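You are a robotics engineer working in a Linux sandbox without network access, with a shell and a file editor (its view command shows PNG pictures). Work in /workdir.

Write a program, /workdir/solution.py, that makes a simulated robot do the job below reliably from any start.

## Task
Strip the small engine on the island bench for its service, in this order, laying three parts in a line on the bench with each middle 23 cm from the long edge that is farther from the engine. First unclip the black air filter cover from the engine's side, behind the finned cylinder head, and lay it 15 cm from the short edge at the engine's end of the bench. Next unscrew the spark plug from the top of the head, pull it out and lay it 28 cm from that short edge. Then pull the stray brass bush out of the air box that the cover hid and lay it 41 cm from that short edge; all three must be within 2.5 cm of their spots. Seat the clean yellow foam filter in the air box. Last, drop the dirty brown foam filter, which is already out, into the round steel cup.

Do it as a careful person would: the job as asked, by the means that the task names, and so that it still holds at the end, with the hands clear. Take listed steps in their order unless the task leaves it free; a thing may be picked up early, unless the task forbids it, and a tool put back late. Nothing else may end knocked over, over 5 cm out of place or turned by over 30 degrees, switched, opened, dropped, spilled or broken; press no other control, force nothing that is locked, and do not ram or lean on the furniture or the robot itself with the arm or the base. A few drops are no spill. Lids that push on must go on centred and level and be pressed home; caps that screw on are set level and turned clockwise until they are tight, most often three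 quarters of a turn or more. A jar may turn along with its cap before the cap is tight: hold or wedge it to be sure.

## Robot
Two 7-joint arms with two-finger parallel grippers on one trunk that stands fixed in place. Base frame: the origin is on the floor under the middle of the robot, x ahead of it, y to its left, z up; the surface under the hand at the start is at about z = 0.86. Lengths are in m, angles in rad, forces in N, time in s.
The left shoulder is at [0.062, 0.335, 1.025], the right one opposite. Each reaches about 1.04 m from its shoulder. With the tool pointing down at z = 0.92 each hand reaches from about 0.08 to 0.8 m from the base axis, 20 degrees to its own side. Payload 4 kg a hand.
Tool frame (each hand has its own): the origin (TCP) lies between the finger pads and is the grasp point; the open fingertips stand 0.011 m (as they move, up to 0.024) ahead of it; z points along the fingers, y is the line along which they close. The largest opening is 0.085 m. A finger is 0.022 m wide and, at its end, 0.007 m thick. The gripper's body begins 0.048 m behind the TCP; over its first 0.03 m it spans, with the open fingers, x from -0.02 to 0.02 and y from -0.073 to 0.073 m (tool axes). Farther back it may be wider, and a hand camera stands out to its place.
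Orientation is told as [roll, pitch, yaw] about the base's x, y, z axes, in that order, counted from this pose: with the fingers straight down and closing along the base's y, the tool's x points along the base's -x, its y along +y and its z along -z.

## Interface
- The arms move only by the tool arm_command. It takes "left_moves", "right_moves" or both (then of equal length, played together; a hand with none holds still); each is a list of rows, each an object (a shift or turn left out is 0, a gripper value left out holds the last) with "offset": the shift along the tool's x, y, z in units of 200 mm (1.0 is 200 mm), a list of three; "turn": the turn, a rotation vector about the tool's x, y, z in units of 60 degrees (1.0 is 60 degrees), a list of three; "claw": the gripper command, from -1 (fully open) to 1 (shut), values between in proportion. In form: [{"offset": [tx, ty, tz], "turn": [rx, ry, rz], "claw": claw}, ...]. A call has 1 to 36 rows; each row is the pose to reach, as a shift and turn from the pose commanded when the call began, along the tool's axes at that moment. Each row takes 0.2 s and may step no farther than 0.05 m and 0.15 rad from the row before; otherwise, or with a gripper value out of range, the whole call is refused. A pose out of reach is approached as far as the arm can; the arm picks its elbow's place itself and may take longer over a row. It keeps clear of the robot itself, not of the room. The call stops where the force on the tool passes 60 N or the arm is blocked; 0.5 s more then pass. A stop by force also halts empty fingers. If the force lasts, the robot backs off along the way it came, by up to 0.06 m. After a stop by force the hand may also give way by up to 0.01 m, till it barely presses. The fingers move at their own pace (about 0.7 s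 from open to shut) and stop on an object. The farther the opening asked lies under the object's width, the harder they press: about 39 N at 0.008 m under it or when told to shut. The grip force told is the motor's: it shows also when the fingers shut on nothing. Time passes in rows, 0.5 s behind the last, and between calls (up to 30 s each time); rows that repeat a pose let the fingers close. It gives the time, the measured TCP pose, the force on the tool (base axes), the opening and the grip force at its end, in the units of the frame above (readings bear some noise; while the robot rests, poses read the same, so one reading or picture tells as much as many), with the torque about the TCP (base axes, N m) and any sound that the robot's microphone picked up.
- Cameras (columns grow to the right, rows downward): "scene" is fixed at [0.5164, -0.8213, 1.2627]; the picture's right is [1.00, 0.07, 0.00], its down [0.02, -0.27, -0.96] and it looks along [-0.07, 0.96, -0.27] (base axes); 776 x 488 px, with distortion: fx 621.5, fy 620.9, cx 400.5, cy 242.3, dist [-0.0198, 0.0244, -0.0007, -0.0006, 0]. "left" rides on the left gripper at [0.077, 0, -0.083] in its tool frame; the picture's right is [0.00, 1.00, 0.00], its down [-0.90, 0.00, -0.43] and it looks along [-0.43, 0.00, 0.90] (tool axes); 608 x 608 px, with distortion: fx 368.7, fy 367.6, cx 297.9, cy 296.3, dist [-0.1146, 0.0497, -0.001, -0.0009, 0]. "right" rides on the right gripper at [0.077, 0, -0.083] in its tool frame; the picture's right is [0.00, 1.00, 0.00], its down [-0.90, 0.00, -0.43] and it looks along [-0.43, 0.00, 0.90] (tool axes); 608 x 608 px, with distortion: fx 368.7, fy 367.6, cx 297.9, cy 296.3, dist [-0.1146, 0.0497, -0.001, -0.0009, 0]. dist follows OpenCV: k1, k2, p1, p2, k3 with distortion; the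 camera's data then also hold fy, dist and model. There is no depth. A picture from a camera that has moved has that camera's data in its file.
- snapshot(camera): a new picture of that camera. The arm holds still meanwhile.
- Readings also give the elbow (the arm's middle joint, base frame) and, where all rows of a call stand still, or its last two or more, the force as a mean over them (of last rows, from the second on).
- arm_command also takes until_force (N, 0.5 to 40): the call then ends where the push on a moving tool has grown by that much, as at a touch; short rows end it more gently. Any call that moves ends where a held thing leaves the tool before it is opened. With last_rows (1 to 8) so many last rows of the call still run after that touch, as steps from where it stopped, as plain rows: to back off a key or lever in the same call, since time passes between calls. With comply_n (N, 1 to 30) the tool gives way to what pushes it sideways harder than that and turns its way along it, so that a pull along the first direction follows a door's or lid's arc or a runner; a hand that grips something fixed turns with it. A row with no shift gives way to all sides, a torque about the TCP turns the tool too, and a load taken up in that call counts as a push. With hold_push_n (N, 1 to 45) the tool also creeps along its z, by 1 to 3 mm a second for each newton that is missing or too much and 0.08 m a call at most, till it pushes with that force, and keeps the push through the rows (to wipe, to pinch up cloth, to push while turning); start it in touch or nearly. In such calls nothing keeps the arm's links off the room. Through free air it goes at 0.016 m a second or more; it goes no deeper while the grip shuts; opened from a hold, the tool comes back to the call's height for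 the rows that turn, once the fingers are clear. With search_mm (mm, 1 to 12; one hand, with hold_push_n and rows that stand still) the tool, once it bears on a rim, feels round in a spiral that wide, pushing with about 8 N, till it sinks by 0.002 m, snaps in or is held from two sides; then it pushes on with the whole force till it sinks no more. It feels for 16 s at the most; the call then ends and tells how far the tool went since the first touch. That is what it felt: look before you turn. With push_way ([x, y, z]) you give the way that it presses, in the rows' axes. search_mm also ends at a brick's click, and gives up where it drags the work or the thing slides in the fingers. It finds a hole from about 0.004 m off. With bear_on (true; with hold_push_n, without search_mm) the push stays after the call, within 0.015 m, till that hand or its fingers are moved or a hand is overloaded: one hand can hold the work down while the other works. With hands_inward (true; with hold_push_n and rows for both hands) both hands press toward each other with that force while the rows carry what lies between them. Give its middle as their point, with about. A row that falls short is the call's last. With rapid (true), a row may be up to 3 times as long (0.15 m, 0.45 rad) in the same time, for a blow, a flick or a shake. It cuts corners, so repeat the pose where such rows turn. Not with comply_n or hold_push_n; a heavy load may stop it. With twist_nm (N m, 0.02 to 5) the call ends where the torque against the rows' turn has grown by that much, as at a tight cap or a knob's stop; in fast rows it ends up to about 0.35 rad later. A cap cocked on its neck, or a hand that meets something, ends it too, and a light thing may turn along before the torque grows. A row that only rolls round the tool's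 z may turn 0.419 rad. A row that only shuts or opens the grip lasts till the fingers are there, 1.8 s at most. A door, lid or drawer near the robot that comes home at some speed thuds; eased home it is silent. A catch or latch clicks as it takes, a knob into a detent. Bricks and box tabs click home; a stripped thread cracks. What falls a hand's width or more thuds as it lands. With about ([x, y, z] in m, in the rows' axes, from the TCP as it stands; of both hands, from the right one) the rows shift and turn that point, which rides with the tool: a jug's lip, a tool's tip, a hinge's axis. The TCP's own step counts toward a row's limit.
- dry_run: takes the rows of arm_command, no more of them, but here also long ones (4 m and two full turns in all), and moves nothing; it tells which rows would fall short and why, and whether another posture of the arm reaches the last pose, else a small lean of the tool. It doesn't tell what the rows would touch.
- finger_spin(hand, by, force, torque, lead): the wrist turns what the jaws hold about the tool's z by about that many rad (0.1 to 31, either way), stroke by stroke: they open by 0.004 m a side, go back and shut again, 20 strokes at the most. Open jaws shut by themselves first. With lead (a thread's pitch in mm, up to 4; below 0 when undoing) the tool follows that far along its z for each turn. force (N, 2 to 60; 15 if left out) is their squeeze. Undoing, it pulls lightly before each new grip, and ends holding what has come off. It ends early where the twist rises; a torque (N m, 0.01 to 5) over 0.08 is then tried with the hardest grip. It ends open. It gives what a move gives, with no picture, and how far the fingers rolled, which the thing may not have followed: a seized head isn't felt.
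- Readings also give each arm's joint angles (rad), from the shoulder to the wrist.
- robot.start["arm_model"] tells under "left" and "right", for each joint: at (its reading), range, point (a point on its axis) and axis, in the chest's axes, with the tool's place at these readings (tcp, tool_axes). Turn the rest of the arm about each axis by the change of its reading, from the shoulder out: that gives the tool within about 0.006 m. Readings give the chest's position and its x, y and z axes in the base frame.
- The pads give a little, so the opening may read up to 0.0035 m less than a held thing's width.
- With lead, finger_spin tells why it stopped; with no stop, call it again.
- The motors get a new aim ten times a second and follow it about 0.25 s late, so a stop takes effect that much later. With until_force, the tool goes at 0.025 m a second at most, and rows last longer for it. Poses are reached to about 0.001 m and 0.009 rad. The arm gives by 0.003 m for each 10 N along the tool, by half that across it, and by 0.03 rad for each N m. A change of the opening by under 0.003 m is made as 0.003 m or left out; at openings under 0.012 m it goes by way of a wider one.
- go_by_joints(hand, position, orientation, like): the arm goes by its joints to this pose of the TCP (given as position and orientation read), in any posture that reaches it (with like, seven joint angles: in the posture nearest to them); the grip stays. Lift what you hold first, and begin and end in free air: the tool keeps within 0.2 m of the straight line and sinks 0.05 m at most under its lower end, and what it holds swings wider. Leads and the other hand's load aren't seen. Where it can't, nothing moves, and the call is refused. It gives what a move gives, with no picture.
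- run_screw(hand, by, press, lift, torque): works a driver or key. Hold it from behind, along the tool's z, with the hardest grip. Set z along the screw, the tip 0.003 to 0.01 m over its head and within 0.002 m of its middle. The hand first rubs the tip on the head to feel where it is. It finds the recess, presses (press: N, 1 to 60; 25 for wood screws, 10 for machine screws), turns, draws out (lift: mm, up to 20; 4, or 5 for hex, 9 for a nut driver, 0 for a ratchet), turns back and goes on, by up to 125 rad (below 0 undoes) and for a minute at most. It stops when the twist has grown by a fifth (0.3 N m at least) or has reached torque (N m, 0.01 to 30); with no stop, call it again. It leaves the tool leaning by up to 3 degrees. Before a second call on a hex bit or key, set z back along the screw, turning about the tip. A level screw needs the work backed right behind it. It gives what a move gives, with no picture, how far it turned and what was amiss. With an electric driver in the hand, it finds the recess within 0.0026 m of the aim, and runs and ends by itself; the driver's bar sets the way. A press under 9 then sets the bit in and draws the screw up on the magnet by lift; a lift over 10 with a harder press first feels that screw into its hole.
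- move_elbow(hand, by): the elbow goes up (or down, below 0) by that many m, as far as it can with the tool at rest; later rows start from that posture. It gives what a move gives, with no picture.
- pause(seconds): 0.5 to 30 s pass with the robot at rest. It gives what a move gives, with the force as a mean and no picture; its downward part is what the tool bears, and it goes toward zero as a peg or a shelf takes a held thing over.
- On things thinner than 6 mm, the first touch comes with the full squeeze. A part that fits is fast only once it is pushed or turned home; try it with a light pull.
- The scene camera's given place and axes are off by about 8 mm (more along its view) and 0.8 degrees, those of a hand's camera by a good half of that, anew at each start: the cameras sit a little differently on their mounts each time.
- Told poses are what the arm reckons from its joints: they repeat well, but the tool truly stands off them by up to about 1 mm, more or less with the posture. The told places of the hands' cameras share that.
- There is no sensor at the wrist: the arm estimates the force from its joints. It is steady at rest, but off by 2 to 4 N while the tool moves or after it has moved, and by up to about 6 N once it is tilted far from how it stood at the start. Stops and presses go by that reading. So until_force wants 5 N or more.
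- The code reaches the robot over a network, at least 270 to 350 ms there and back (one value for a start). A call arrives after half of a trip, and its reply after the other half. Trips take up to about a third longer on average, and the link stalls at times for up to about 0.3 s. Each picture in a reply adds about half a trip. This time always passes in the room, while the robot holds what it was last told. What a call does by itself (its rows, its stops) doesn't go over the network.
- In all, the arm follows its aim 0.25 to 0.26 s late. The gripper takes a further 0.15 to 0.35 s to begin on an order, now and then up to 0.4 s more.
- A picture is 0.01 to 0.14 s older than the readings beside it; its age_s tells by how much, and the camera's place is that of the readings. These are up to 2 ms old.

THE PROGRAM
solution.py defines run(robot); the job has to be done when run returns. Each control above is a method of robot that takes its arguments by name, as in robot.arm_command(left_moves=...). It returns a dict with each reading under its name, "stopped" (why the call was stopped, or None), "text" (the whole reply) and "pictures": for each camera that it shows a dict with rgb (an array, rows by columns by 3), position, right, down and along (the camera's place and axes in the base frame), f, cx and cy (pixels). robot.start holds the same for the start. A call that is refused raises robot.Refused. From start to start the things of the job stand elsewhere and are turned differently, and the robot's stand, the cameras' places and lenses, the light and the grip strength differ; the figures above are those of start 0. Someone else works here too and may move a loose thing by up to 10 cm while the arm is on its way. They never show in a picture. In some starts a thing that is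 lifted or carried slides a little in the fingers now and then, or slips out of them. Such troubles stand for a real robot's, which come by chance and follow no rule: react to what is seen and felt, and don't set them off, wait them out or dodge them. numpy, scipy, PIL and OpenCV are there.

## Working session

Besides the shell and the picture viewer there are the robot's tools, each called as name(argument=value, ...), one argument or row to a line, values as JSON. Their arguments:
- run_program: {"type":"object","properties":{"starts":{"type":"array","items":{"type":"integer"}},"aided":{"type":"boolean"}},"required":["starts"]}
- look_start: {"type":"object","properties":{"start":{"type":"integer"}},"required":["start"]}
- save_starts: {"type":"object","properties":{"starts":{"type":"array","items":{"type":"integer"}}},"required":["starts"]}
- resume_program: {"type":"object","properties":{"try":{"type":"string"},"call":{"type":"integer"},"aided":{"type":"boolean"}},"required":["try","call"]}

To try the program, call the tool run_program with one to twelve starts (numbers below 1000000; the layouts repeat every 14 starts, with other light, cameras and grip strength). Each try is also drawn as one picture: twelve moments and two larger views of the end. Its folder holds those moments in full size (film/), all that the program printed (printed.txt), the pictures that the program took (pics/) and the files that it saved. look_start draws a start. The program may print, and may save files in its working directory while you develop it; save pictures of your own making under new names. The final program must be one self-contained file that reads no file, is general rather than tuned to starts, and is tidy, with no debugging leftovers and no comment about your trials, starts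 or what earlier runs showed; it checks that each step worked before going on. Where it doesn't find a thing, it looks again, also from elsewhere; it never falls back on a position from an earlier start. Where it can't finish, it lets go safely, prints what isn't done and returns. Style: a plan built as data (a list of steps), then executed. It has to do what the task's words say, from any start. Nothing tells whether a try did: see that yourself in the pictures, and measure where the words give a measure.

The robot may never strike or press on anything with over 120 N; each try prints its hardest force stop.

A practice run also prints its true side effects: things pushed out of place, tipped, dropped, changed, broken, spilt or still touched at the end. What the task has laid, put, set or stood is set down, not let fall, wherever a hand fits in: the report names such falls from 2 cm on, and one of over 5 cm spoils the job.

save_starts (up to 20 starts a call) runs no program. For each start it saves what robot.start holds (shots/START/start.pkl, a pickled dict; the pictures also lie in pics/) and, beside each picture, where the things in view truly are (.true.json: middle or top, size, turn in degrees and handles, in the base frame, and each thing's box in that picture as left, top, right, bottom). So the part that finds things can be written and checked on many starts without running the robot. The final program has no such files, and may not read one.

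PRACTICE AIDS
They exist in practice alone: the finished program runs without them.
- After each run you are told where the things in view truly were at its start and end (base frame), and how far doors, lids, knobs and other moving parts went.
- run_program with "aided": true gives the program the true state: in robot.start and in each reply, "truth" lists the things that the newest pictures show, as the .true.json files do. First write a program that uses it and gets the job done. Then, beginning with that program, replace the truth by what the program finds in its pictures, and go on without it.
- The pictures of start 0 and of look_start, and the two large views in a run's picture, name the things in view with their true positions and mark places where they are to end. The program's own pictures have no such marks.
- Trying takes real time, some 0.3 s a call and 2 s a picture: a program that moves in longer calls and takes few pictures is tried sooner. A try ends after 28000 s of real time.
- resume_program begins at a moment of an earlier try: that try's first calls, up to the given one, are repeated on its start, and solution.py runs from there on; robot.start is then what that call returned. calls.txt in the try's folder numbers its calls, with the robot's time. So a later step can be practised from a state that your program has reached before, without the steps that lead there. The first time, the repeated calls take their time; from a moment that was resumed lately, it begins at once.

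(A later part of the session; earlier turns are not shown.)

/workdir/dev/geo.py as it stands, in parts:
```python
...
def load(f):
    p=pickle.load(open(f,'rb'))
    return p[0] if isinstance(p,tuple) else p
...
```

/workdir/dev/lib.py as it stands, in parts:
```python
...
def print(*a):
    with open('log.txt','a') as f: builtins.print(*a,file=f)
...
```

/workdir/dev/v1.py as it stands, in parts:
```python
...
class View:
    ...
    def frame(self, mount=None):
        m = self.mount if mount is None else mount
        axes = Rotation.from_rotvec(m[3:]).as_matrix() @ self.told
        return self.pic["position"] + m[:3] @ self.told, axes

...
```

View /workdir/z.png

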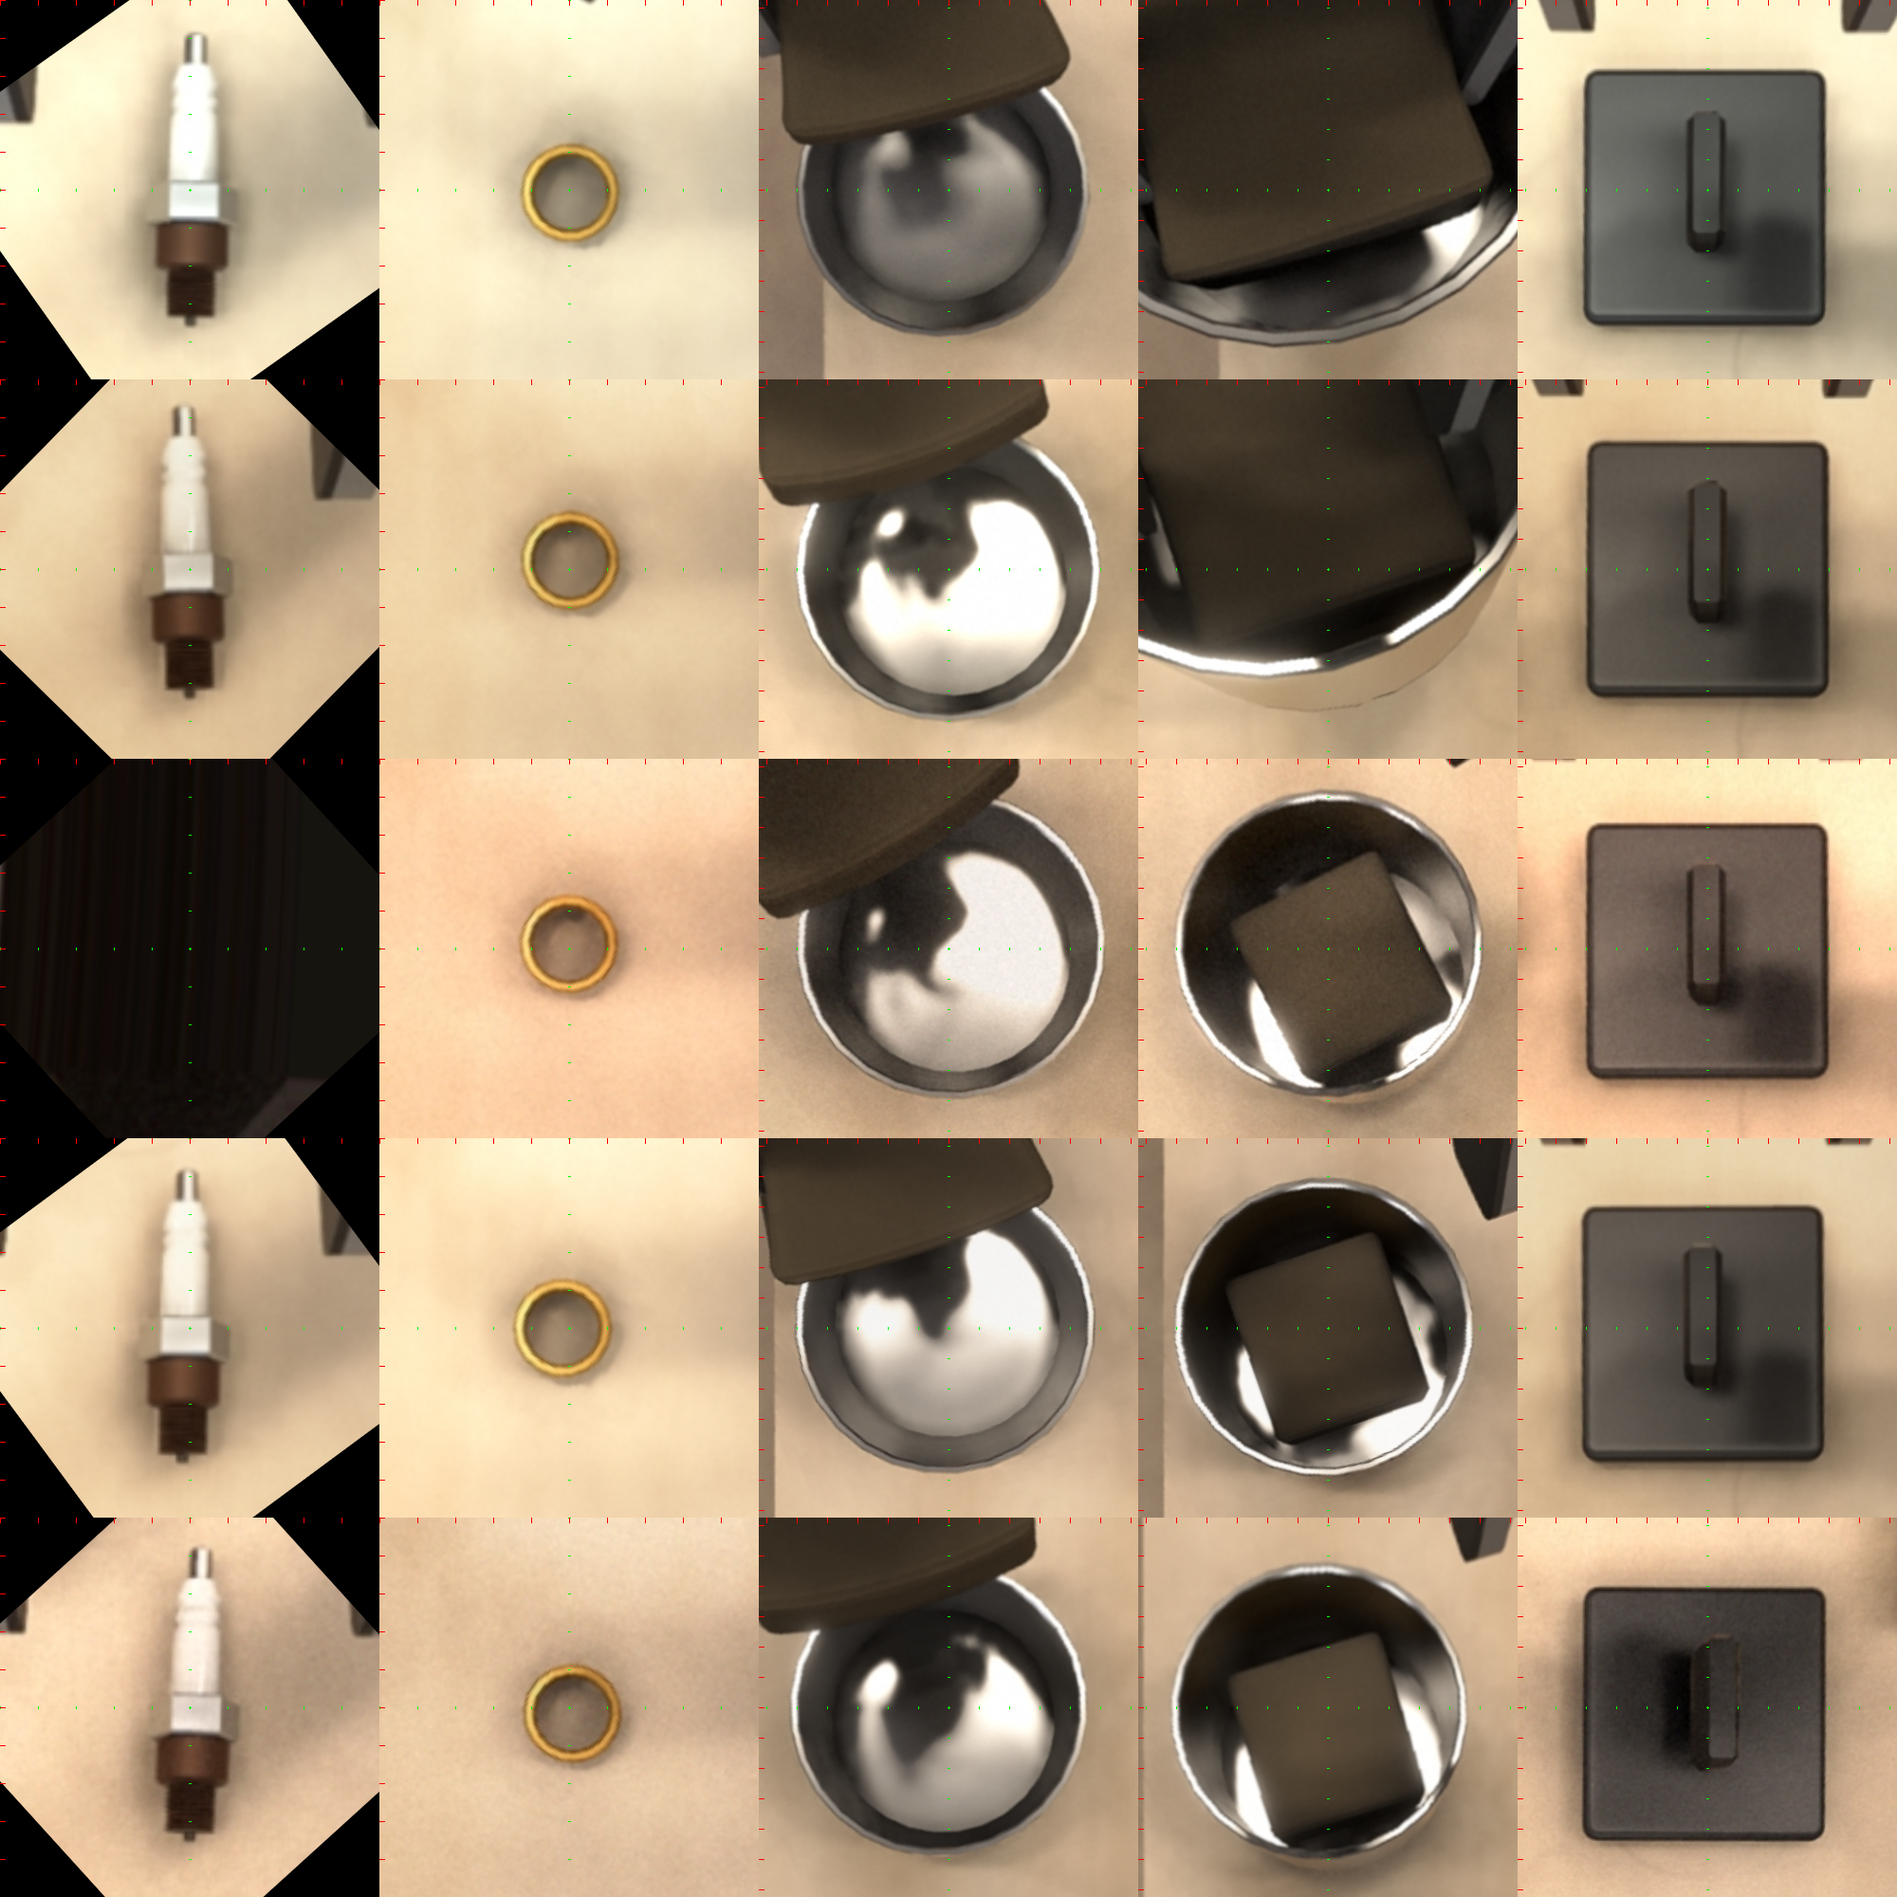

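```bash
cd /workdir; grep -n -E "^(grip|turn|pull|plug| t )" runs/006_start10/log.txt | sed -n 12,70p | sed -E 's/ q \[[^]]*\]//; s/ el \[[^]]*\]//' | cut -c1-260; grep -h -o -E "\['[^]]*\]$" runs/00[56]*/log.txt | sed -E 's/[0-9.]+/N/g' | sort | uniq -c | sort -rn | head -20
```

```text
13: t 40.9 p [0.5308, 0.3543, 1.0801] o [0.004, -0.002, 3.14] F [2.1, -2.8, -3.8] T [0.52, 0.15, 0.08] gap 0.0404 0.1 []
14: t 42.3 p [0.5292, 0.3556, 1.0586] o [0.004, 0.0, 3.14] F [3.2, -1.0, -1.8] T [0.31, 0.48, 0.07] gap 0.0404 0.2 []
15:grip t 43.9 p [0.5292, 0.3551, 1.0589] o [0.005, 0.0, 3.14] F [2.6, -2.2, -2.5] T [0.34, 0.37, 0.08] gap 0.012 40.4 []
17: t 46.1 p [0.5304, 0.3548, 1.0801] o [0.004, 0.0, 3.138] F [2.3, -0.9, -3.7] T [0.19, 0.31, -0.1] gap 0.012 41.3 ['heard: pop']
18: t 47.1 p [0.5301, 0.3552, 1.1204] o [0.004, 0.0, 3.138] F [2.8, 0.1, -3.2] T [0.05, 0.37, 0.07] gap 0.012 40.9 []
20: t 49.5 p [0.5307, 0.1551, 1.1193] o [0.002, 0.0, 3.14] F [3.3, -1.5, -5.4] T [0.41, 0.52, 0.0] gap 0.012 41.0 []
21: t 52.1 p [0.3503, -0.0506, 0.9302] o [0.0, 0.0, 3.14] F [2.4, -1.6, -4.2] T [0.36, 0.37, -0.05] gap 0.012 40.9 []
23: t 53.5 p [0.3504, -0.0497, 0.9051] o [0.002, 0.0, 3.142] F [1.0, -1.4, -3.8] T [0.35, 0.04, 0.0] gap 0.012 41.4 []
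24: t 55.1 p [0.3506, -0.0501, 0.8986] o [0.002, 0.0, 3.14] F [3.3, -0.8, -0.2] T [0.17, 0.31, -0.06] gap 0.012 40.9 ["stopped in row 4 (left hand): the force on the tool changed by as much as was asked; the commanded pose now lies on the row's line, as far al
25:grip t 56.6 p [0.3506, -0.05, 0.8986] o [0.002, 0.0, 3.14] F [3.4, -0.6, -0.5] T [0.19, 0.34, -0.05] gap 0.0396 0.1 []
26: t 58.2 p [0.3496, -0.0502, 1.0001] o [0.002, 0.0, 3.14] F [1.8, -1.1, -4.5] T [0.29, 0.22, 0.01] gap 0.0396 0.1 []
28: t 60.8 p [0.3495, 0.0995, 1.1402] o [0.003, 0.0, 3.141] F [4.4, -1.6, -3.1] T [0.24, 0.48, 0.14] gap 0.0396 0.0 []
29: t 63.5 p [0.4192, 0.3192, 1.141] o [-0.005, 0.002, -3.138] F [0.7, -0.4, -2.9] T [0.17, 0.03, 0.01] gap 0.0396 0.1 []
31: t 66.5 p [0.419, 0.3202, 1.1401] o [0.0, 0.003, 2.098] F [1.7, -1.6, -5.1] T [0.28, 0.27, -0.04] gap 0.0396 0.1 []
32: t 67.8 p [0.42, 0.3198, 1.0896] o [0.002, 0.002, 2.094] F [2.5, -2.2, -1.2] T [0.54, 0.32, 0.02] gap 0.0396 0.0 []
33: t 69.7 p [0.4201, 0.3212, 1.0754] o [0.002, 0.002, 2.094] F [0.1, -0.1, -0.7] T [0.14, -0.03, 0.02] gap 0.0396 0.1 []
34:grip t 71.3 p [0.4197, 0.3206, 1.0755] o [0.005, 0.002, 2.095] F [-1.3, -0.9, -1.7] T [0.07, 0.23, 0.04] gap 0.0204 40.5 []
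35:turn t 74.3 p [0.4197, 0.3191, 1.0757] o [0.001, 0.002, -2.098] F [-1.5, -4.0, -5.3] T [-0.19, 0.14, -0.04] gap 0.0204 41.1 []
36:pull t 75.3 p [0.4198, 0.3192, 1.0757] o [0.001, 0.0, -2.098] F [-0.8, -4.1, -10.8] T [-0.08, -0.02, -0.05] gap 0.0204 40.7 []
38:grip t 78.7 p [0.4198, 0.3192, 1.0757] o [0.004, 0.002, -2.096] F [0.6, -0.7, -5.0] T [0.07, 0.03, -0.04] gap 0.0343 0.0 []
39: t 82.5 p [0.4205, 0.3216, 1.0743] o [-0.002, -0.007, 2.094] F [1.4, -1.1, -3.9] T [0.26, 0.22, 0.09] gap 0.0343 0.1 []
40:grip t 84.1 p [0.4195, 0.321, 1.0747] o [0.002, -0.007, 2.096] F [-0.6, -2.2, -5.6] T [0.2, 0.28, 0.06] gap 0.0204 41.1 []
41:turn t 87.1 p [0.4193, 0.3188, 1.0748] o [0.002, -0.005, -2.1] F [-1.0, -3.9, -2.2] T [-0.12, 0.52, -0.01] gap 0.0204 40.6 []
42:pull t 88.0 p [0.4193, 0.3188, 1.0748] o [0.002, -0.005, -2.1] F [1.6, -4.3, -8.1] T [-0.11, 0.37, 0.02] gap 0.0204 40.5 []
44:grip t 91.3 p [0.4193, 0.3187, 1.0748] o [0.002, -0.003, -2.1] F [2.7, 0.6, -2.1] T [0.05, 0.45, 0.01] gap 0.0343 0.0 []
45: t 95.1 p [0.4213, 0.3233, 1.0748] o [-0.002, -0.003, 2.099] F [4.1, -1.0, -2.3] T [0.27, 0.7, -0.01] gap 0.0343 0.0 []
46:grip t 96.6 p [0.4191, 0.3218, 1.0751] o [0.003, -0.004, 2.099] F [-0.6, -3.8, -0.9] T [0.33, 0.81, -0.07] gap 0.0204 40.5 []
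47:turn t 99.6 p [0.4189, 0.3182, 1.0755] o [0.002, -0.004, -2.098] F [-2.2, -7.7, -2.7] T [-0.05, 0.27, -0.1] gap 0.0204 40.7 []
48:pull t 100.6 p [0.4189, 0.3182, 1.0755] o [0.002, -0.005, -2.098] F [-3.1, -9.6, -6.4] T [0.07, 0.08, -0.11] gap 0.0204 40.8 []
50:grip t 103.9 p [0.4189, 0.3182, 1.0755] o [0.002, -0.004, -2.098] F [2.0, -0.1, -3.2] T [0.11, 0.25, -0.12] gap 0.0343 0.2 []
51: t 107.6 p [0.4224, 0.3253, 1.0742] o [-0.011, -0.002, 2.096] F [3.7, -1.6, -4.1] T [0.2, 0.48, -0.05] gap 0.0343 0.1 []
52:grip t 109.2 p [0.4185, 0.3226, 1.0745] o [-0.002, -0.002, 2.094] F [-6.5, -6.1, -2.1] T [0.25, 0.5, 0.04] gap 0.0204 40.9 []
53:turn t 112.2 p [0.4183, 0.3173, 1.0752] o [0.002, -0.005, -2.101] F [-7.2, -15.1, 0.3] T [0.27, 0.55, 0.09] gap 0.0204 40.8 []
54:pull t 113.2 p [0.4184, 0.3173, 1.0753] o [0.001, -0.009, -2.099] F [-6.2, -14.2, -6.2] T [0.04, 0.47, 0.1] gap 0.0204 40.6 []
56:grip t 117.0 p [0.4184, 0.3173, 1.0753] o [0.003, -0.009, -2.099] F [1.7, -1.8, -1.5] T [0.29, 0.42, 0.1] gap 0.0343 0.1 []
57: t 120.8 p [0.4235, 0.3278, 1.0745] o [-0.007, -0.007, 2.103] F [-1.5, -2.0, -2.8] T [0.2, 0.02, -0.11] gap 0.0343 1.3 []
58:grip t 122.3 p [0.4175, 0.3245, 1.0753] o [-0.002, -0.004, 2.096] F [-13.2, -7.3, 0.1] T [0.14, 0.34, -0.12] gap 0.0208 40.7 []
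59:turn t 125.3 p [0.4176, 0.3157, 1.0756] o [-0.002, -0.01, -2.105] F [-11.9, -19.9, 0.1] T [-0.03, 0.29, 0.03] gap 0.0204 41.0 []
60:pull t 126.3 p [0.4176, 0.3158, 1.0757] o [-0.002, -0.012, -2.105] F [-10.8, -21.3, -4.1] T [-0.15, 0.3, 0.01] gap 0.0204 40.3 []
62:grip t 130.0 p [0.4177, 0.3158, 1.0757] o [-0.002, -0.012, -2.105] F [2.1, -0.1, -2.9] T [0.12, 0.22, 0.01] gap 0.0343 0.0 []
63: t 133.8 p [0.4232, 0.329, 1.0734] o [-0.019, -0.004, 2.107] F [-1.0, -7.6, -3.7] T [0.4, 0.42, 0.11] gap 0.0352 3.9 []
64:grip t 135.1 p [0.417, 0.3253, 1.0743] o [0.0, -0.004, 2.098] F [-17.9, -13.4, -0.8] T [0.24, 0.47, -0.21] gap 0.0208 40.9 []
65:turn t 138.1 p [0.4191, 0.3181, 1.0752] o [0.003, -0.002, -2.101] F [-14.3, -22.6, 1.6] T [-0.21, 0.44, -0.13] gap 0.0204 41.0 []
66:pull t 139.1 p [0.4191, 0.3182, 1.0752] o [0.003, -0.003, -2.101] F [-11.5, -23.0, -4.1] T [-0.24, 0.44, -0.14] gap 0.0204 40.6 []
68:grip t 142.8 p [0.419, 0.3181, 1.0752] o [0.003, -0.004, -2.108] F [2.6, -1.0, -2.6] T [0.34, 0.32, -0.08] gap 0.0343 0.0 []
69: t 146.5 p [0.4235, 0.3289, 1.0733] o [-0.014, 0.0, 2.115] F [-5.1, -9.8, -3.3] T [0.3, 0.19, 0.19] gap 0.0355 5.2 []
70:grip t 148.1 p [0.4172, 0.325, 1.0741] o [0.002, -0.005, 2.103] F [-19.8, -16.2, 3.3] T [0.12, 0.88, -0.08] gap 0.0208 41.1 []
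71:turn t 151.1 p [0.4199, 0.32, 1.0751] o [0.009, 0.0, -2.098] F [-15.8, -26.1, 3.1] T [0.19, 0.36, 0.08] gap 0.0204 40.9 []
72:pull t 152.1 p [0.4199, 0.32, 1.0751] o [0.009, 0.0, -2.096] F [-12.7, -25.2, -2.1] T [0.17, 0.4, 0.09] gap 0.0204 40.9 []
74:grip t 155.7 p [0.4198, 0.32, 1.0752] o [0.011, 0.0, -2.105] F [2.3, -2.4, -1.6] T [0.36, 0.35, 0.24] gap 0.0343 0.1 []
75: t 159.6 p [0.4239, 0.3285, 1.0726] o [-0.009, -0.005, 2.117] F [-3.3, -11.5, -3.8] T [0.25, 0.7, 0.04] gap 0.0355 5.8 []
76:grip t 161.0 p [0.4175, 0.3246, 1.0737] o [0.002, -0.007, 2.107] F [-16.8, -15.8, 0.6] T [-0.22, 0.91, -0.13] gap 0.0208 40.9 []
77:turn t 164.1 p [0.4214, 0.3223, 1.0736] o [0.005, 0.0, -2.093] F [-11.2, -20.1, 0.9] T [-0.35, 0.56, -0.03] gap 0.0204 40.7 []
78:pull t 165.1 p [0.4214, 0.3223, 1.0737] o [0.004, 0.0, -2.093] F [-10.6, -20.3, -3.2] T [-0.32, 0.55, -0.03] gap 0.0204 40.5 []
80:grip t 168.9 p [0.4212, 0.3222, 1.0737] o [0.004, -0.002, -2.1] F [1.5, 0.5, -2.4] T [-0.15, 0.26, -0.07] gap 0.0343 0.0 []
81: t 172.7 p [0.4236, 0.3287, 1.0743] o [-0.014, -0.005, 2.11] F [-1.9, -6.7, -2.9] T [0.1, 0.5, 0.13] gap 0.0352 3.9 []
82:grip t 174.0 p [0.4173, 0.3248, 1.0753] o [-0.005, -0.007, 2.101] F [-16.1, -14.3, -1.0] T [0.36, 0.75, -0.11] gap 0.0208 40.5 []
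83:turn t 177.1 p [0.4192, 0.3185, 1.0762] o [0.003, -0.013, -2.096] F [-14.3, -22.9, 3.0] T [-0.19, 0.39, 0.21] gap 0.0204 40.9 []
84:pull t 178.1 p [0.4192, 0.3185, 1.0762] o [0.002, -0.014, -2.096] F [-10.9, -23.1, -2.9] T [-0.27, 0.44, 0.21] gap 0.0204 41.0 []
      6 ['heard: pop']
      1 ['stopped in row N (left hand): the held thing left the tool; the commanded pose is now the measured one']
```

```bash
cd /workdir; cat > dev/vision.py <<'EOF'
"""Strips a small engine for its service: cover, plug and bush off, clean filter in, dirty filter into the cup."""
import math
from dataclasses import dataclass, field
from typing import Callable

import cv2
import numpy as np
from scipy.optimize import least_squares
from scipy.spatial.transform import Rotation

PI = math.pi
UP = np.array([0.0, 0.0, 1.0])

# Heights above the floor and sizes of the parts, in m. A flat pose is (x, y, yaw).
BENCH_Z = 0.86
CUP_RIM_Z = BENCH_Z + 0.05
BOX_FLOOR_Z = BENCH_Z + 0.129
HEAD_Z = BENCH_Z + 0.186
BOX_ON_ENGINE = (0.11, 0.035)
ENGINE_BULK = ((-0.13, -0.10), (0.17, 0.11))
WORK_AREA = ((0.0, 0.0), (0.72, 0.80))


def turn_z(angle):
    c, s = math.cos(angle), math.sin(angle)
    return np.array([[c, -s, 0.0], [s, c, 0.0], [0.0, 0.0, 1.0]])


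def placed(pose, points):
    """Points given in the frame of a flat pose, in the base frame."""
    return np.asarray(points, float) @ turn_z(pose[2]).T + [pose[0], pose[1], 0.0]


def local(pose, points):
    """Points given in the base frame, in the frame of a flat pose."""
    return (np.asarray(points, float) - [pose[0], pose[1], 0.0]) @ turn_z(pose[2])


def at(place, z):
    return np.array([place[0], place[1], z])


def apart(a, b):
    return math.hypot(a[0] - b[0], a[1] - b[1])


def nearest_turn(angle, wanted, period):
    """The angle, give or take whole periods, that lies nearest to the wanted one."""
    return angle + period * round((wanted - angle) / period)


# ---------------------------------------------------------------- pictures

@dataclass
class Camera:
    """What is learnt of a hand camera: how it sits off its told place, and the bench's colour in it."""
    mount: np.ndarray = field(default_factory=lambda: np.zeros(6))
    tint: np.ndarray = field(default_factory=lambda: np.ones(3))


class View:
    """A picture of a hand camera, with the hand and its load masked out."""

    def __init__(self, picture, camera, loaded=False):
        self.picture, self.camera = picture, camera
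        self.rgb = np.asarray(picture["rgb"], np.float32)
        self.told = np.array([picture[key] for key in ("right", "down", "along")], float)
        self.free = np.ones(self.rgb.shape[:2], np.uint8)
        hand = [(0, 235), (135, 235), (135, 310), (400, 310), (400, 700), (0, 700)] if loaded else \
               [(0, 500), (105, 500), (105, 345), (195, 345), (400, 520), (400, 700), (0, 700)]
        for side in (-1, 1):
            cv2.fillPoly(self.free, [np.int32([(picture["cx"] + side * u, v) for u, v in hand])], 0)

    def frame(self, mount=None):
        mount = self.camera.mount if mount is None else mount
        return self.picture["position"] + mount[:3] @ self.told, Rotation.from_rotvec(mount[3:]).as_matrix() @ self.told

    def project(self, points, mount=None):
        eye, axes = self.frame(mount)
        q = (np.asarray(points) - eye) @ axes.T
        depth = np.maximum(q[..., 2], 1e-3)
        x, y = np.clip(q[..., 0] / depth, -3, 3), np.clip(q[..., 1] / depth, -3, 3)
        k1, k2, p1, p2, k3 = self.picture["dist"]
        r = x * x + y * y
        gain = 1 + r * (k1 + r * (k2 + r * k3))
        u = x * gain + 2 * p1 * x * y + p2 * (r + 2 * x * x)
        v = y * gain + 2 * p2 * x * y + p1 * (r + 2 * y * y)
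        return np.stack([self.picture["cx"] + self.picture["f"] * u, self.picture["cy"] + self.picture["fy"] * v], -1)

    def sample(self, pixels):
        """The colours at a grid of pixels, and which of them show the room."""
        u, v = np.float32(pixels[..., 0]), np.float32(pixels[..., 1])
        colour = cv2.remap(self.rgb, u, v, cv2.INTER_LINEAR, borderMode=cv2.BORDER_REPLICATE)
        return colour, cv2.remap(self.free, u, v, cv2.INTER_NEAREST) > 0

    def middle(self, z):
        """Where the middle of the picture's free part meets the height z."""
        eye, axes = self.frame()
        ray = axes[2] - 0.15 * axes[1]
        return eye + ray * (z - eye[2]) / ray[2]


class TopView:
    """A view redrawn from straight above on the plane at height z, with the bench's colour made grey."""

    def __init__(self, view, centre, half, z, cell):
        n = int(half / cell)
        self.view, self.z, self.cell = view, z, cell
        x, y = np.meshgrid(*(c + np.arange(-n, n + 1) * cell for c in centre[:2]), indexing="ij")
        self.points = np.stack([x, y, np.full(x.shape, z)], -1)
        colour, self.seen = view.sample(view.project(self.points))
        red, self.light, blue = np.moveaxis(colour / view.camera.tint, 2, 0)
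        self.yellowness = (self.light - blue) / (self.light + 50)
        self.redness = (red - self.light) / (red + 50)

    def cast(self, points):
        """Where points off the plane appear on it."""
        eye = self.view.frame()[0]
        return (eye + (points - eye) * (eye[2] - self.z) / np.maximum(eye[2] - points[:, 2:], 0.02))[:, :2]

    def behind(self, points):
        """The cells that a convex body with these corners hides."""
        cells = np.int32((self.cast(points) - self.points[0, 0, :2]) / self.cell)[:, ::-1]
        return cv2.fillConvexPoly(np.zeros(self.seen.shape, np.uint8), cv2.convexHull(cells.copy()), 1) > 0

    def blobs(self, mask, least_width=0.0):
        """The outlines of the patches of a mask, less what is narrower than least_width."""
        mask = np.uint8(mask & self.seen)
        size = int(least_width / self.cell) | 1
        mask = cv2.morphologyEx(mask, cv2.MORPH_OPEN, cv2.getStructuringElement(cv2.MORPH_ELLIPSE, (size, size)))
        contours = cv2.findContours(mask, cv2.RETR_EXTERNAL, cv2.CHAIN_APPROX_SIMPLE)[0]
        return [self.points[c[:, 0, 1], c[:, 0, 0], :2] for c in contours if len(c) >= 4]


# ---------------------------------------------------------------- outlines
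# An outline is rows of (x, y, z, outward normal, polarity); polarity is 1 if lighter inside, -1 if darker, 0 if unknown.

def polyline(corners, z, polarity, step):
    rows = []
    for a, b in zip(np.array(corners[:-1], float), np.array(corners[1:], float)):
        n = max(2, round(apart(a, b) / step))
        way = (b - a) / apart(a, b)
        rows += [(*(a + (b - a) * (i + 0.5) / n), z, way[1], -way[0], 0, polarity) for i in range(n)]
    return np.array(rows)


def rectangle(x, y, z, polarity, step=0.004):
    return polyline([(-x, -y), (x, -y), (x, y), (-x, y), (-x, -y)], z, polarity, step)


def circle(radius, z, polarity, n, x=0.0, y=0.0):
    return np.array([(x + radius * math.cos(a), y + radius * math.sin(a), z, math.cos(a), math.sin(a), 0, polarity)
                     for a in np.arange(n) * 2 * PI / n])


BENCH_CORNER = polyline([(0, 0.4), (0, 0), (0.45, 0)], BENCH_Z, 1, 0.008)
HEAD_TOP = rectangle(0.06, 0.06, HEAD_Z, 0)
HEAD_BOLTS = np.vstack([circle(0.00355, HEAD_Z + 0.01, -1, 16, x, y) for x in (-0.044, 0.044) for y in (-0.044, 0.044)])
CUP_RIM = np.vstack([circle(radius, CUP_RIM_Z, 0, 48) for radius in (0.047, 0.05)])
COVER_RIB = rectangle(0.023, 0.006, BENCH_Z + 0.03, 0, 0.002)
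LYING_PLUG = np.vstack([
    polyline([(0.020, 0.0095), (0.008, 0.0095), (0.008, -0.0095), (0.020, -0.0095), (0.020, -0.006), (0.033, -0.006),
              (0.033, 0.006), (0.020, 0.006), (0.020, 0.0095)], BENCH_Z + 0.011, -1, 0.002),
    polyline([(-0.004, 0.006), (-0.028, 0.006)], BENCH_Z + 0.011, 0, 0.003),
    polyline([(-0.028, -0.006), (-0.004, -0.006)], BENCH_Z + 0.011, 0, 0.003)])


def search(view, outline, centre, span, yaws, cell):
    """The flat pose within span of centre at which an outline best meets the view's edges, and its score (up to 1)."""
    pad = int(np.hypot(outline[:, 0], outline[:, 1]).max() / cell) + 2
    top = TopView(view, centre, span + pad * cell, outline[0, 2], cell)
    gx, gy = np.gradient(cv2.GaussianBlur(np.float32(np.log(top.light + 25)), (0, 0), 1.0))
    weight = cv2.erode(np.uint8(top.seen), np.ones((5, 5))) / (np.hypot(gx, gy) + 0.04)
    gx, gy = gx * weight, gy * weight
    n = len(gx) - 2 * pad
    best_pose, best_score = None, -np.inf
    for yaw in yaws:
        score = np.zeros((n, n), np.float32)
        cells = np.round(outline[:, :3] @ turn_z(yaw).T / cell).astype(int) + pad
        for (i, j, _), (nx, ny, _), polarity in zip(cells, outline[:, 3:6] @ turn_z(yaw).T, outline[:, 6]):
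            a, b = gx[i:i + n, j:j + n], gy[i:i + n, j:j + n]
            across = a * nx + b * ny
            score += -polarity * across if polarity else np.abs(across) - np.abs(a * ny - b * nx)
        i, j = np.unravel_index(score.argmax(), score.shape)
        if score[i, j] / len(outline) > best_score:
            best_pose, best_score = np.array([*top.points[i + pad, j + pad, :2], yaw]), score[i, j] / len(outline)
    return best_pose, best_score


def trace(view, outline, pose, reach):
    """The outline's points that have an edge within reach pixels, with that edge's pixel and normal."""
    points = placed(pose, outline[:, :3])
    outward = outline[:, 3:6] @ turn_z(pose[2]).T
    pixels = view.project(points)
    along = view.project(points + 1e-4 * np.cross(UP, outward)) - pixels
    normals = np.column_stack([along[:, 1], -along[:, 0]]) / (np.linalg.norm(along, axis=1)[:, None] + 1e-12)
    normals *= np.sign(((view.project(points + 1e-4 * outward) - pixels) * normals).sum(1))[:, None]
    steps = np.arange(-reach - 2, reach + 2.1, 0.5)
    colour, seen = view.sample(pixels[:, None] + steps[:, None] * normals[:, None])
    slope = np.gradient(cv2.GaussianBlur(colour, (7, 1), 1.2), axis=1)
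    polarity = outline[:, 6:]
    edge = np.where(polarity == 0, np.linalg.norm(slope, axis=2) / math.sqrt(3), -polarity * slope.mean(2))
    peak = (edge[:, 1:-1] >= edge[:, :-2]) & (edge[:, 1:-1] > edge[:, 2:])
    k = (peak * edge[:, 1:-1] / (1 + 2 * (steps[1:-1] / reach) ** 2)).argmax(1) + 1
    rows = np.arange(len(k))
    before, top, after = (edge[rows, k + d] for d in (-1, 0, 1))
    shift = steps[k] + 0.25 * (before - after) / np.minimum(before - 2 * top + after, -1e-6)
    found = seen.all(1) & peak[rows, k - 1] & (top > 1.5)
    return outline[found, :3], (pixels + shift[:, None] * normals)[found], normals[found]


# ---------------------------------------------------------------- the bench, the engine and the cameras

class Site:
    """The bench's frame has its origin at the corner the task measures from; the engine's is on the plug's axis."""

    def __init__(self):
        self.bench = self.engine = None

    @property
    def box(self):
        return np.array([*placed(self.engine, [*BOX_ON_ENGINE, 0.0])[:2], self.engine[2]])

    def measure(self, head_views, corner_views):
        """Fits both frames and the cameras' mounts to (view, rough pose) pairs; gives the misfit in pixels."""
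        sightings = [(view, pose, 0) for view, pose in head_views] + [(view, pose, 1) for view, pose in corner_views]
        cameras = list({id(view.camera): view.camera for view, _, _ in sightings}.values())
        owner = [[camera is view.camera for camera in cameras].index(True) for view, _, _ in sightings]
        leeway = np.tile([0.0025] * 3 + [0.0045] * 3, len(cameras))

        def misfit(x, edges):
            frames, mounts = x[:6].reshape(2, 3), x[6:].reshape(-1, 6)
            return np.concatenate([x[6:] / leeway] + [
                ((view.project(placed(frames[kind], points), mounts[i]) - pixels) * normals).sum(1)
                for (view, _, kind), i, (points, pixels, normals) in zip(sightings, owner, edges)])

        x = np.concatenate([head_views[0][1], corner_views[0][1]] + [camera.mount for camera in cameras])
        edges = [trace(view, (HEAD_TOP, BENCH_CORNER)[kind], pose, 8) for view, pose, kind in sightings]
        outlines = np.vstack([HEAD_TOP, HEAD_BOLTS]), BENCH_CORNER
        for reach, loss in ((4, "soft_l1"), (3, "cauchy"), (2, "cauchy"), (2, "cauchy")):
            fit = least_squares(misfit, x, args=(edges,), loss=loss, f_scale=0.7, x_scale=0.001)
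            x = fit.x
            self.engine, self.bench = x[:3], x[3:6]
            for camera, mount in zip(cameras, x[6:].reshape(-1, 6)):
                camera.mount = mount
            edges = [trace(view, outlines[kind], x[3 * kind:3 * kind + 3], reach) for view, _, kind in sightings]
        for camera in cameras:
            camera.tint = self.bench_tint([view for view, _, _ in sightings if view.camera is camera])
        return np.median(np.abs(fit.fun))

    def bench_tint(self, views):
        grid = placed(self.bench, np.stack(np.meshgrid(*[np.arange(0.02, 0.45, 0.005)] * 2, [BENCH_Z]), -1)[:, :, 0])
        colours = np.vstack([colour[seen] for colour, seen in (view.sample(view.project(grid)) for view in views)])
        colours = colours[colours[:, 1] > 0.6 * np.median(colours[:, 1])]
        colours = colours[colours[:, 0] <= max(245, np.percentile(colours[:, 0], 10))]
        return np.median(colours / colours[:, 1:2], axis=0)

    def on_bench(self, view):
        """The top view of the bench's open surface."""
        top = TopView(view, view.middle(BENCH_Z), min(0.45, view.frame()[0][2] - BENCH_Z + 0.05), BENCH_Z, 0.0015)
        top.seen &= top.behind(placed(self.bench, box_corners(*WORK_AREA, (BENCH_Z,))))
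        top.seen &= ~top.behind(placed(self.engine, box_corners(*ENGINE_BULK, (BENCH_Z, HEAD_Z - 0.06))))
        return top

    def in_box(self, view):
        """The top view of the air box's floor."""
        return TopView(view, self.box, 0.05, BOX_FLOOR_Z, 0.0007)


def box_corners(low, high, heights):
    return np.array([(x, y, z) for x in (low[0], high[0]) for y in (low[1], high[1]) for z in heights])


# ---------------------------------------------------------------- the loose things
# Each finder takes a top view and gives the thing's flat pose, or None.

def block(x, y, height, rounding):
    """The corners of an upright block with rounded sides."""
    return np.array([(math.copysign(x - rounding, math.cos(a)) + rounding * math.cos(a),
                      math.copysign(y - rounding, math.sin(a)) + rounding * math.sin(a), z)
                     for a in (np.arange(16) + 0.5) * PI / 8 for z in (0.0, height)])


FOAM_BODY = block(0.031, 0.030, 0.024, 0.004)
COVER_BODY = block(0.042, 0.040, 0.013, 0.005)
BUSH_BODY = block(0.013, 0.013, 0.012, 0.013)
AROUND = circle(1, 0, 0, 24)[:, :2]


def fit_body(top, blobs, body, tolerance):
    """The flat pose at which a convex body's silhouette best matches one of the blobs."""
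    def extent(pose):
        return (top.cast(placed(pose, body) + top.z * UP) @ AROUND.T).max(0)

    best_pose, best_error = None, tolerance
    for blob in blobs:
        (x, y), sides, angle = cv2.minAreaRect(np.float32(blob))
        if not 1.2 * body[:, 0].max() < max(sides) < 3.6 * body[:, 0].max():
            continue
        reach = (blob @ AROUND.T).max(0) + top.cell / 2
        fit = least_squares(lambda pose: extent(pose) - reach, [x, y, math.radians(angle)],
                            loss="soft_l1", f_scale=0.001, x_scale=[0.001, 0.001, 0.03], max_nfev=30)
        error = np.abs(fit.fun).mean()
        if error < best_error:
            best_pose, best_error = fit.x, error
    DEBUG.append(best_error)
    return best_pose

DEBUG = []

def darker(top, share):
    return top.light < share * (np.percentile(top.light[top.seen], 65) if top.seen.any() else 0)


def find_clean_foam(top):
    return fit_body(top, top.blobs((top.yellowness > 0.14) & (top.redness < 0.1), 0.008), FOAM_BODY, 0.006)


def find_dirty_foam(top):
    brown = darker(top, 0.58) & (top.yellowness > -0.005) & (top.yellowness < 0.14)
    return fit_body(top, top.blobs(brown, 0.012), FOAM_BODY, 0.006)


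def find_bush(top):
    brass = cv2.morphologyEx(np.uint8(top.yellowness > 0.12), cv2.MORPH_CLOSE, np.ones((3, 3))) > 0
    return fit_body(top, top.blobs(brass), BUSH_BODY, 0.006)


def find_cover(top):
    """Its yaw is along the rib."""
    pose = fit_body(top, top.blobs(darker(top, 0.7) & (top.yellowness < 0.0), 0.012), COVER_BODY, 0.006)
    if pose is None:
        return None
    pose[2] = search(top.view, COVER_RIB, pose, 0.004, [pose[2], pose[2] + PI / 2], 0.001)[0][2]
    return pose


def find_plug(top):
    """Its yaw points from the terminal to the thread."""
    best_pose, best_score = None, 0.2
    for blob in top.blobs(darker(top, 0.6) & (top.redness > 0.07), 0.004):
        centre, sides, _ = cv2.minAreaRect(np.float32(blob))
        if 0.012 < max(sides) < 0.045 and min(sides) > 0.007:
            pose, score = search(top.view, LYING_PLUG, centre, 0.034, np.arange(0, 2 * PI, 0.1), 0.001)
            if score > best_score:
                best_pose, best_score = pose, score
    DEBUG.append(best_score)
    return best_pose


def find_cup(top):
    pose, _ = search(top.view, CUP_RIM, top.view.middle(CUP_RIM_Z), len(top.seen) * top.cell * 0.4, [0.0], 0.002)
    pose, score = search(top.view, CUP_RIM, pose, 0.004, [0.0], 0.001)
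    DEBUG.append(score)
    return pose if score > 0.1 else None
EOF
cat > dev/t5.py <<'EOF'
import sys,glob,pickle,time; sys.path.insert(0,'dev')
import vision as V; from vision import *
def T(t,n):
    l=[x for x in t if x['name']==n]; return l[0] if l else None
F={'new foam air filter':find_clean_foam,'dirty foam air filter':find_dirty_foam,'bronze bush':find_bush,'air filter cover':find_cover,'sooty spark plug':find_plug,'steel parts cup':find_cup}
want=sys.argv[1:] 
R={}
for r in sorted(glob.glob('runs/00[56]_*')):
    cams={'left':Camera(),'right':Camera()}; W={}
    for tag in ('l0','l1','l2','l3','l4','r0','r1','r2'):
        p,t=pickle.load(open(glob.glob(f'{r}/*_{tag}.pkl')[0],'rb')); W[tag]=View(p,cams[p['cam']])
        if tag=='l0': pl=np.array([*T(t,'sooty spark plug')['centre'][:2],0])
    co=pl+[-0.22,-0.6,0]
    s=Site()
    m=s.measure([(W[k],search(W[k],HEAD_TOP,pl,0.03,[-0.03,0,0.03],0.002)[0]) for k in ('l0','l1','l2','l3')],[(W[k],search(W[k],BENCH_CORNER,co,0.04,np.arange(-0.06,0.061,0.015),0.004)[0]) for k in ('l4','r0','r1','r2')])
    print(r,round(m,2),np.round((s.engine-pl)*1000,1),np.round((s.bench-co)*1000,1),cams['left'].tint.round(2),cams['right'].tint.round(2))
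    for f in sorted(glob.glob(r+'/*.pkl')):
        p,t=pickle.load(open(f,'rb'))
        if p['cam']=='scene': continue
        tag=f.split('/')[-1][3:-4]
        if tag in('plug_turn','foam_in','foam_press','cover_grip','foam_grip','cup2','foam_rel'): continue
        loaded=tag in('cover_up','cover_over','foam_up','foam_over','dirty_up','cup0','cup1','plug_up','bush_up','bush_over') or (tag=='plug_over' and p['gap']<0.03)
        v=View(p,cams[p['cam']],loaded)
        if p['gap']<0.07 and not loaded: v.free[330:]=0
        if v.frame()[1][2][2]>-0.6: continue
        top=s.on_bench(v)
        for n,fn in F.items():
            if want and not any(w in n for w in want): continue
            V.DEBUG.clear(); t0=time.time(); q=fn(top); dt=time.time()-t0; o=T(t,n); sc=V.DEBUG[-1]
            vis=False
            if o and o['centre'][2]<0.9:
                h=o.get('size',[0.062])[0]/2*1.0+0.004
                if 'plug' in n: h=0.035
                vis=not loaded or 'cup' in n
                P=np.array([[o['centre'][0]+a*h,o['centre'][1]+b*h,z] for a in(-1,0,1) for b in(-1,0,1) for z in (0.86,2*o['centre'][2]-0.86)])
                vis=v.sample(v.project(P)[None])[1].all()
            e=apart(q,o['centre']) if (q is not None and o) else None
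            R.setdefault(n,[]).append((f,q is not None,vis,e,sc,dt))
for n,l in R.items():
    good=[x for x in l if x[1] and x[3] is not None and x[3]<0.02]
    gv=[x for x in good if x[2]]; gp=[x for x in good if not x[2]]
    false=[x for x in l if x[1] and (x[3] is None or x[3]>=0.02)]
    miss=[x for x in l if x[2] and x not in good]
    k=1 if n in('sooty spark plug','steel parts cup') else 1000
    print(n,'time',round(np.mean([x[5] for x in l]),3))
    for name,g in(('full',gv),('part',gp)):
        if g: print('  ',name,len(g),'err',np.round(np.percentile([x[3]*1000 for x in g],[50,90,100]),1),'score',np.round(np.percentile([x[4]*k for x in g],[0,10,50,90,100]),2))
    print('   bad',[(x[0][5:-4],round(x[3]*1000,1),round(x[4]*k,2)) for x in good if x[3]>0.005][:12])
    print('   false',len(false),[(x[0][5:-4],round(x[4]*k,2)) for x in sorted(false,key=lambda x:x[4]*(1 if k>1 else -1))][:8])
    print('   miss',len(miss),[x[0][5:-4] for x in miss][:12])
EOF
time python3 dev/t5.py
```

```text
runs/005_start1 0.2 [ 1.4 -0.6 -4.8] [ 0.2  1.3 -4.8] [1.07 1.   0.84] [1.16 1.   0.82]
runs/005_start2 0.19 [-1.   0.9  2.4] [0.9 0.4 3.3] [1.1  1.   0.86] [1.13 1.   0.84]
runs/005_start3 0.15 [-1.7 -0.1 -2.4] [-1.1  0.1 -4.3] [1.14 1.   0.79] [1.16 1.   0.8 ]
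runs/005_start4 0.22 [ 0.1 -1.3 -4. ] [ 0.5  0.6 -1.9] [1.04 1.   0.87] [1.12 1.   0.83]
runs/006_start10 0.16 [-1.5 -0.3  2.7] [-0.   0.1  1.1] [1.27 1.   0.78] [1.19 1.   0.8 ]
runs/006_start13 0.17 [ 1.   1.1 -1. ] [ 0.8  1.1 -2.8] [1.03 1.   0.92] [1.16 1.   0.86]
runs/006_start5 0.19 [-0.2 -1.9  0.1] [1.1 0.3 1.1] [1.12 1.   0.81] [1.17 1.   0.82]
runs/006_start6 0.16 [-0.4 -1.6  0.8] [0.9 0.3 1.5] [1.15 1.   0.81] [1.14 1.   0.82]
runs/006_start7 0.19 [ 2.2  0.8 -0.5] [1.4 0.7 1.2] [1.16 1.   0.82] [1.17 1.   0.81]
runs/006_start9 0.14 [ 0.6 -1.3 -3.7] [ 0.6  0.7 -1.5] [1.22 1.   0.79] [1.21 1.   0.8 ]
new foam air filter time 0.002
   full 47 err [1.4 2.6 3.9] score [0.62 0.78 1.42 2.13 3.71]
   part 39 err [ 4.1  8.9 13.2] score [1.21 1.37 4.21 5.28 5.93]
   bad [('005_start1/05_l1', 10.0, np.float64(4.73)), ('005_start1/13_cover_laid', 5.3, np.float64(3.64)), ('005_start4/05_l1', 7.4, np.float64(4.74)), ('006_start10/13_cover_laid', 5.4, np.float64(4.27)), ('006_start13/13_cover_laid', 6.6, np.float64(5.8)), ('006_start5/05_l1', 11.2, np.float64(5.25)), ('006_start5/07_l3', 5.9, np.float64(4.16)), ('006_start5/14_plug_over', 5.9, np.float64(5.18)), ('006_start6/05_l1', 13.2, np.float64(5.43)), ('006_start6/07_l3', 8.9, np.float64(4.53)), ('006_start7/07_l3', 6.3, np.float64(3.97)), ('006_start7/14_plug_over', 6.0, np.float64(4.33))]
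   false 0 []
   miss 1 ['005_start4/28_foam1']
dirty foam air filter time 0.005
   full 49 err [ 2.6  4.9 18.7] score [0.52 0.71 1.2  2.49 4.34]
   part 11 err [ 5.7  9.1 13.8] score [1.37 3.89 5.2  5.78 5.93]
   bad [('005_start1/01_r0', 5.4, np.float64(1.53)), ('005_start1/02_r1', 9.1, np.float64(1.37)), ('005_start2/17_plug_over', 5.6, np.float64(1.12)), ('005_start2/22_bush_laid', 6.2, np.float64(4.76)), ('005_start3/26_bush_laid', 5.7, np.float64(5.2)), ('005_start4/26_bush_laid', 5.2, np.float64(5.53)), ('006_start10/26_plug_over', 5.4, np.float64(0.85)), ('006_start10/31_bush_laid', 5.7, np.float64(5.43)), ('006_start10/49_cup3', 18.7, np.float64(4.34)), ('006_start5/02_r1', 13.8, np.float64(4.99)), ('006_start5/25_bush_over', 6.9, np.float64(5.93)), ('006_start9/25_bush_over', 6.5, np.float64(5.78))]
   false 0 []
   miss 5 ['006_start13/44_cup3', '006_start5/44_cup3', '006_start6/44_cup3', '006_start7/44_cup3', '006_start9/44_cup3']
bronze bush time 0.001
   full 28 err [1.6 2.5 3.4] score [0.18 0.27 0.3  0.51 0.59]
   part 5 err [4.1 6.1 7.2] score [0.37 0.38 0.94 3.1  4.48]
   bad [('006_start9/42_cup1', 7.2, np.float64(4.48))]
   false 6 [('005_start4/27_foam0', np.float64(3.21)), ('005_start2/12_cover_over', np.float64(3.72)), ('006_start10/49_cup3', np.float64(4.61)), ('005_start3/06_l2', np.float64(5.03)), ('005_start4/24_bush_up', np.float64(5.47)), ('006_start9/06_l2', np.float64(5.63))]
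   miss 0 []
air filter cover time 0.006
   full 12 err [1.3 3.3 3.9] score [0.99 1.56 2.37 2.6  2.91]
   part 20 err [2.  3.7 4.3] score [0.71 1.47 2.12 5.   5.69]
   bad []
   false 26 [('006_start6/01_r0', np.float64(2.94)), ('005_start4/01_r0', np.float64(3.4)), ('006_start13/03_r2', np.float64(3.51)), ('006_start13/01_r0', np.float64(3.58)), ('006_start6/02_r1', np.float64(3.68)), ('006_start7/02_r1', np.float64(3.69)), ('005_start1/02_r1', np.float64(3.69)), ('006_start9/02_r1', np.float64(3.71))]
   miss 0 []
sooty spark plug time 0.02
   full 7 err [2.9 3.9 4.1] score [0.66 0.68 0.71 0.73 0.73]
   part 21 err [ 2.9  7.7 13.2] score [0.38 0.45 0.59 0.66 0.72]
   bad [('005_start3/44_cup3', 6.2, np.float32(0.38)), ('006_start13/41_cup0', 7.8, np.float32(0.57)), ('006_start13/44_cup3', 6.0, np.float32(0.59)), ('006_start5/44_cup3', 13.2, np.float32(0.4)), ('006_start6/41_cup0', 7.2, np.float32(0.48)), ('006_start7/41_cup0', 7.7, np.float32(0.54)), ('006_start7/44_cup3', 7.2, np.float32(0.6))]
   false 33 [('006_start13/01_r0', np.float32(0.56)), ('005_start1/05_l1', np.float32(0.55)), ('006_start10/05_l1', np.float32(0.54)), ('005_start4/26_bush_laid', np.float32(0.53)), ('005_start4/01_r0', np.float32(0.49)), ('006_start10/02_r1', np.float32(0.48)), ('005_start4/02_r1', np.float32(0.47)), ('006_start10/26_plug_over', np.float32(0.43))]
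   miss 0 []
steel parts cup time 0.035
   full 31 err [1.2 2.4 6.8] score [0.46 0.51 0.56 0.64 0.67]
   part 40 err [ 2.1  4.2 16.8] score [0.16 0.28 0.39 0.58 0.65]
   bad [('005_start1/01_r0', 5.5, np.float32(0.56)), ('005_start1/02_r1', 6.8, np.float32(0.51)), ('005_start1/40_cup3', 11.7, np.float32(0.16)), ('005_start4/44_cup3', 16.8, np.float32(0.19))]
   false 219 [('005_start3/37_foam_done', np.float32(0.37)), ('005_start4/37_foam_done', np.float32(0.37)), ('005_start1/33_foam_done', np.float32(0.37)), ('006_start5/37_foam_done', np.float32(0.37)), ('006_start13/37_foam_done', np.float32(0.36)), ('006_start7/37_foam_done', np.float32(0.36)), ('006_start10/42_foam_done', np.float32(0.36)), ('005_start2/33_foam_done', np.float32(0.36))]
   miss 0 []
real	0m32.938s
user	0m34.016s
sys	0m2.196s
```

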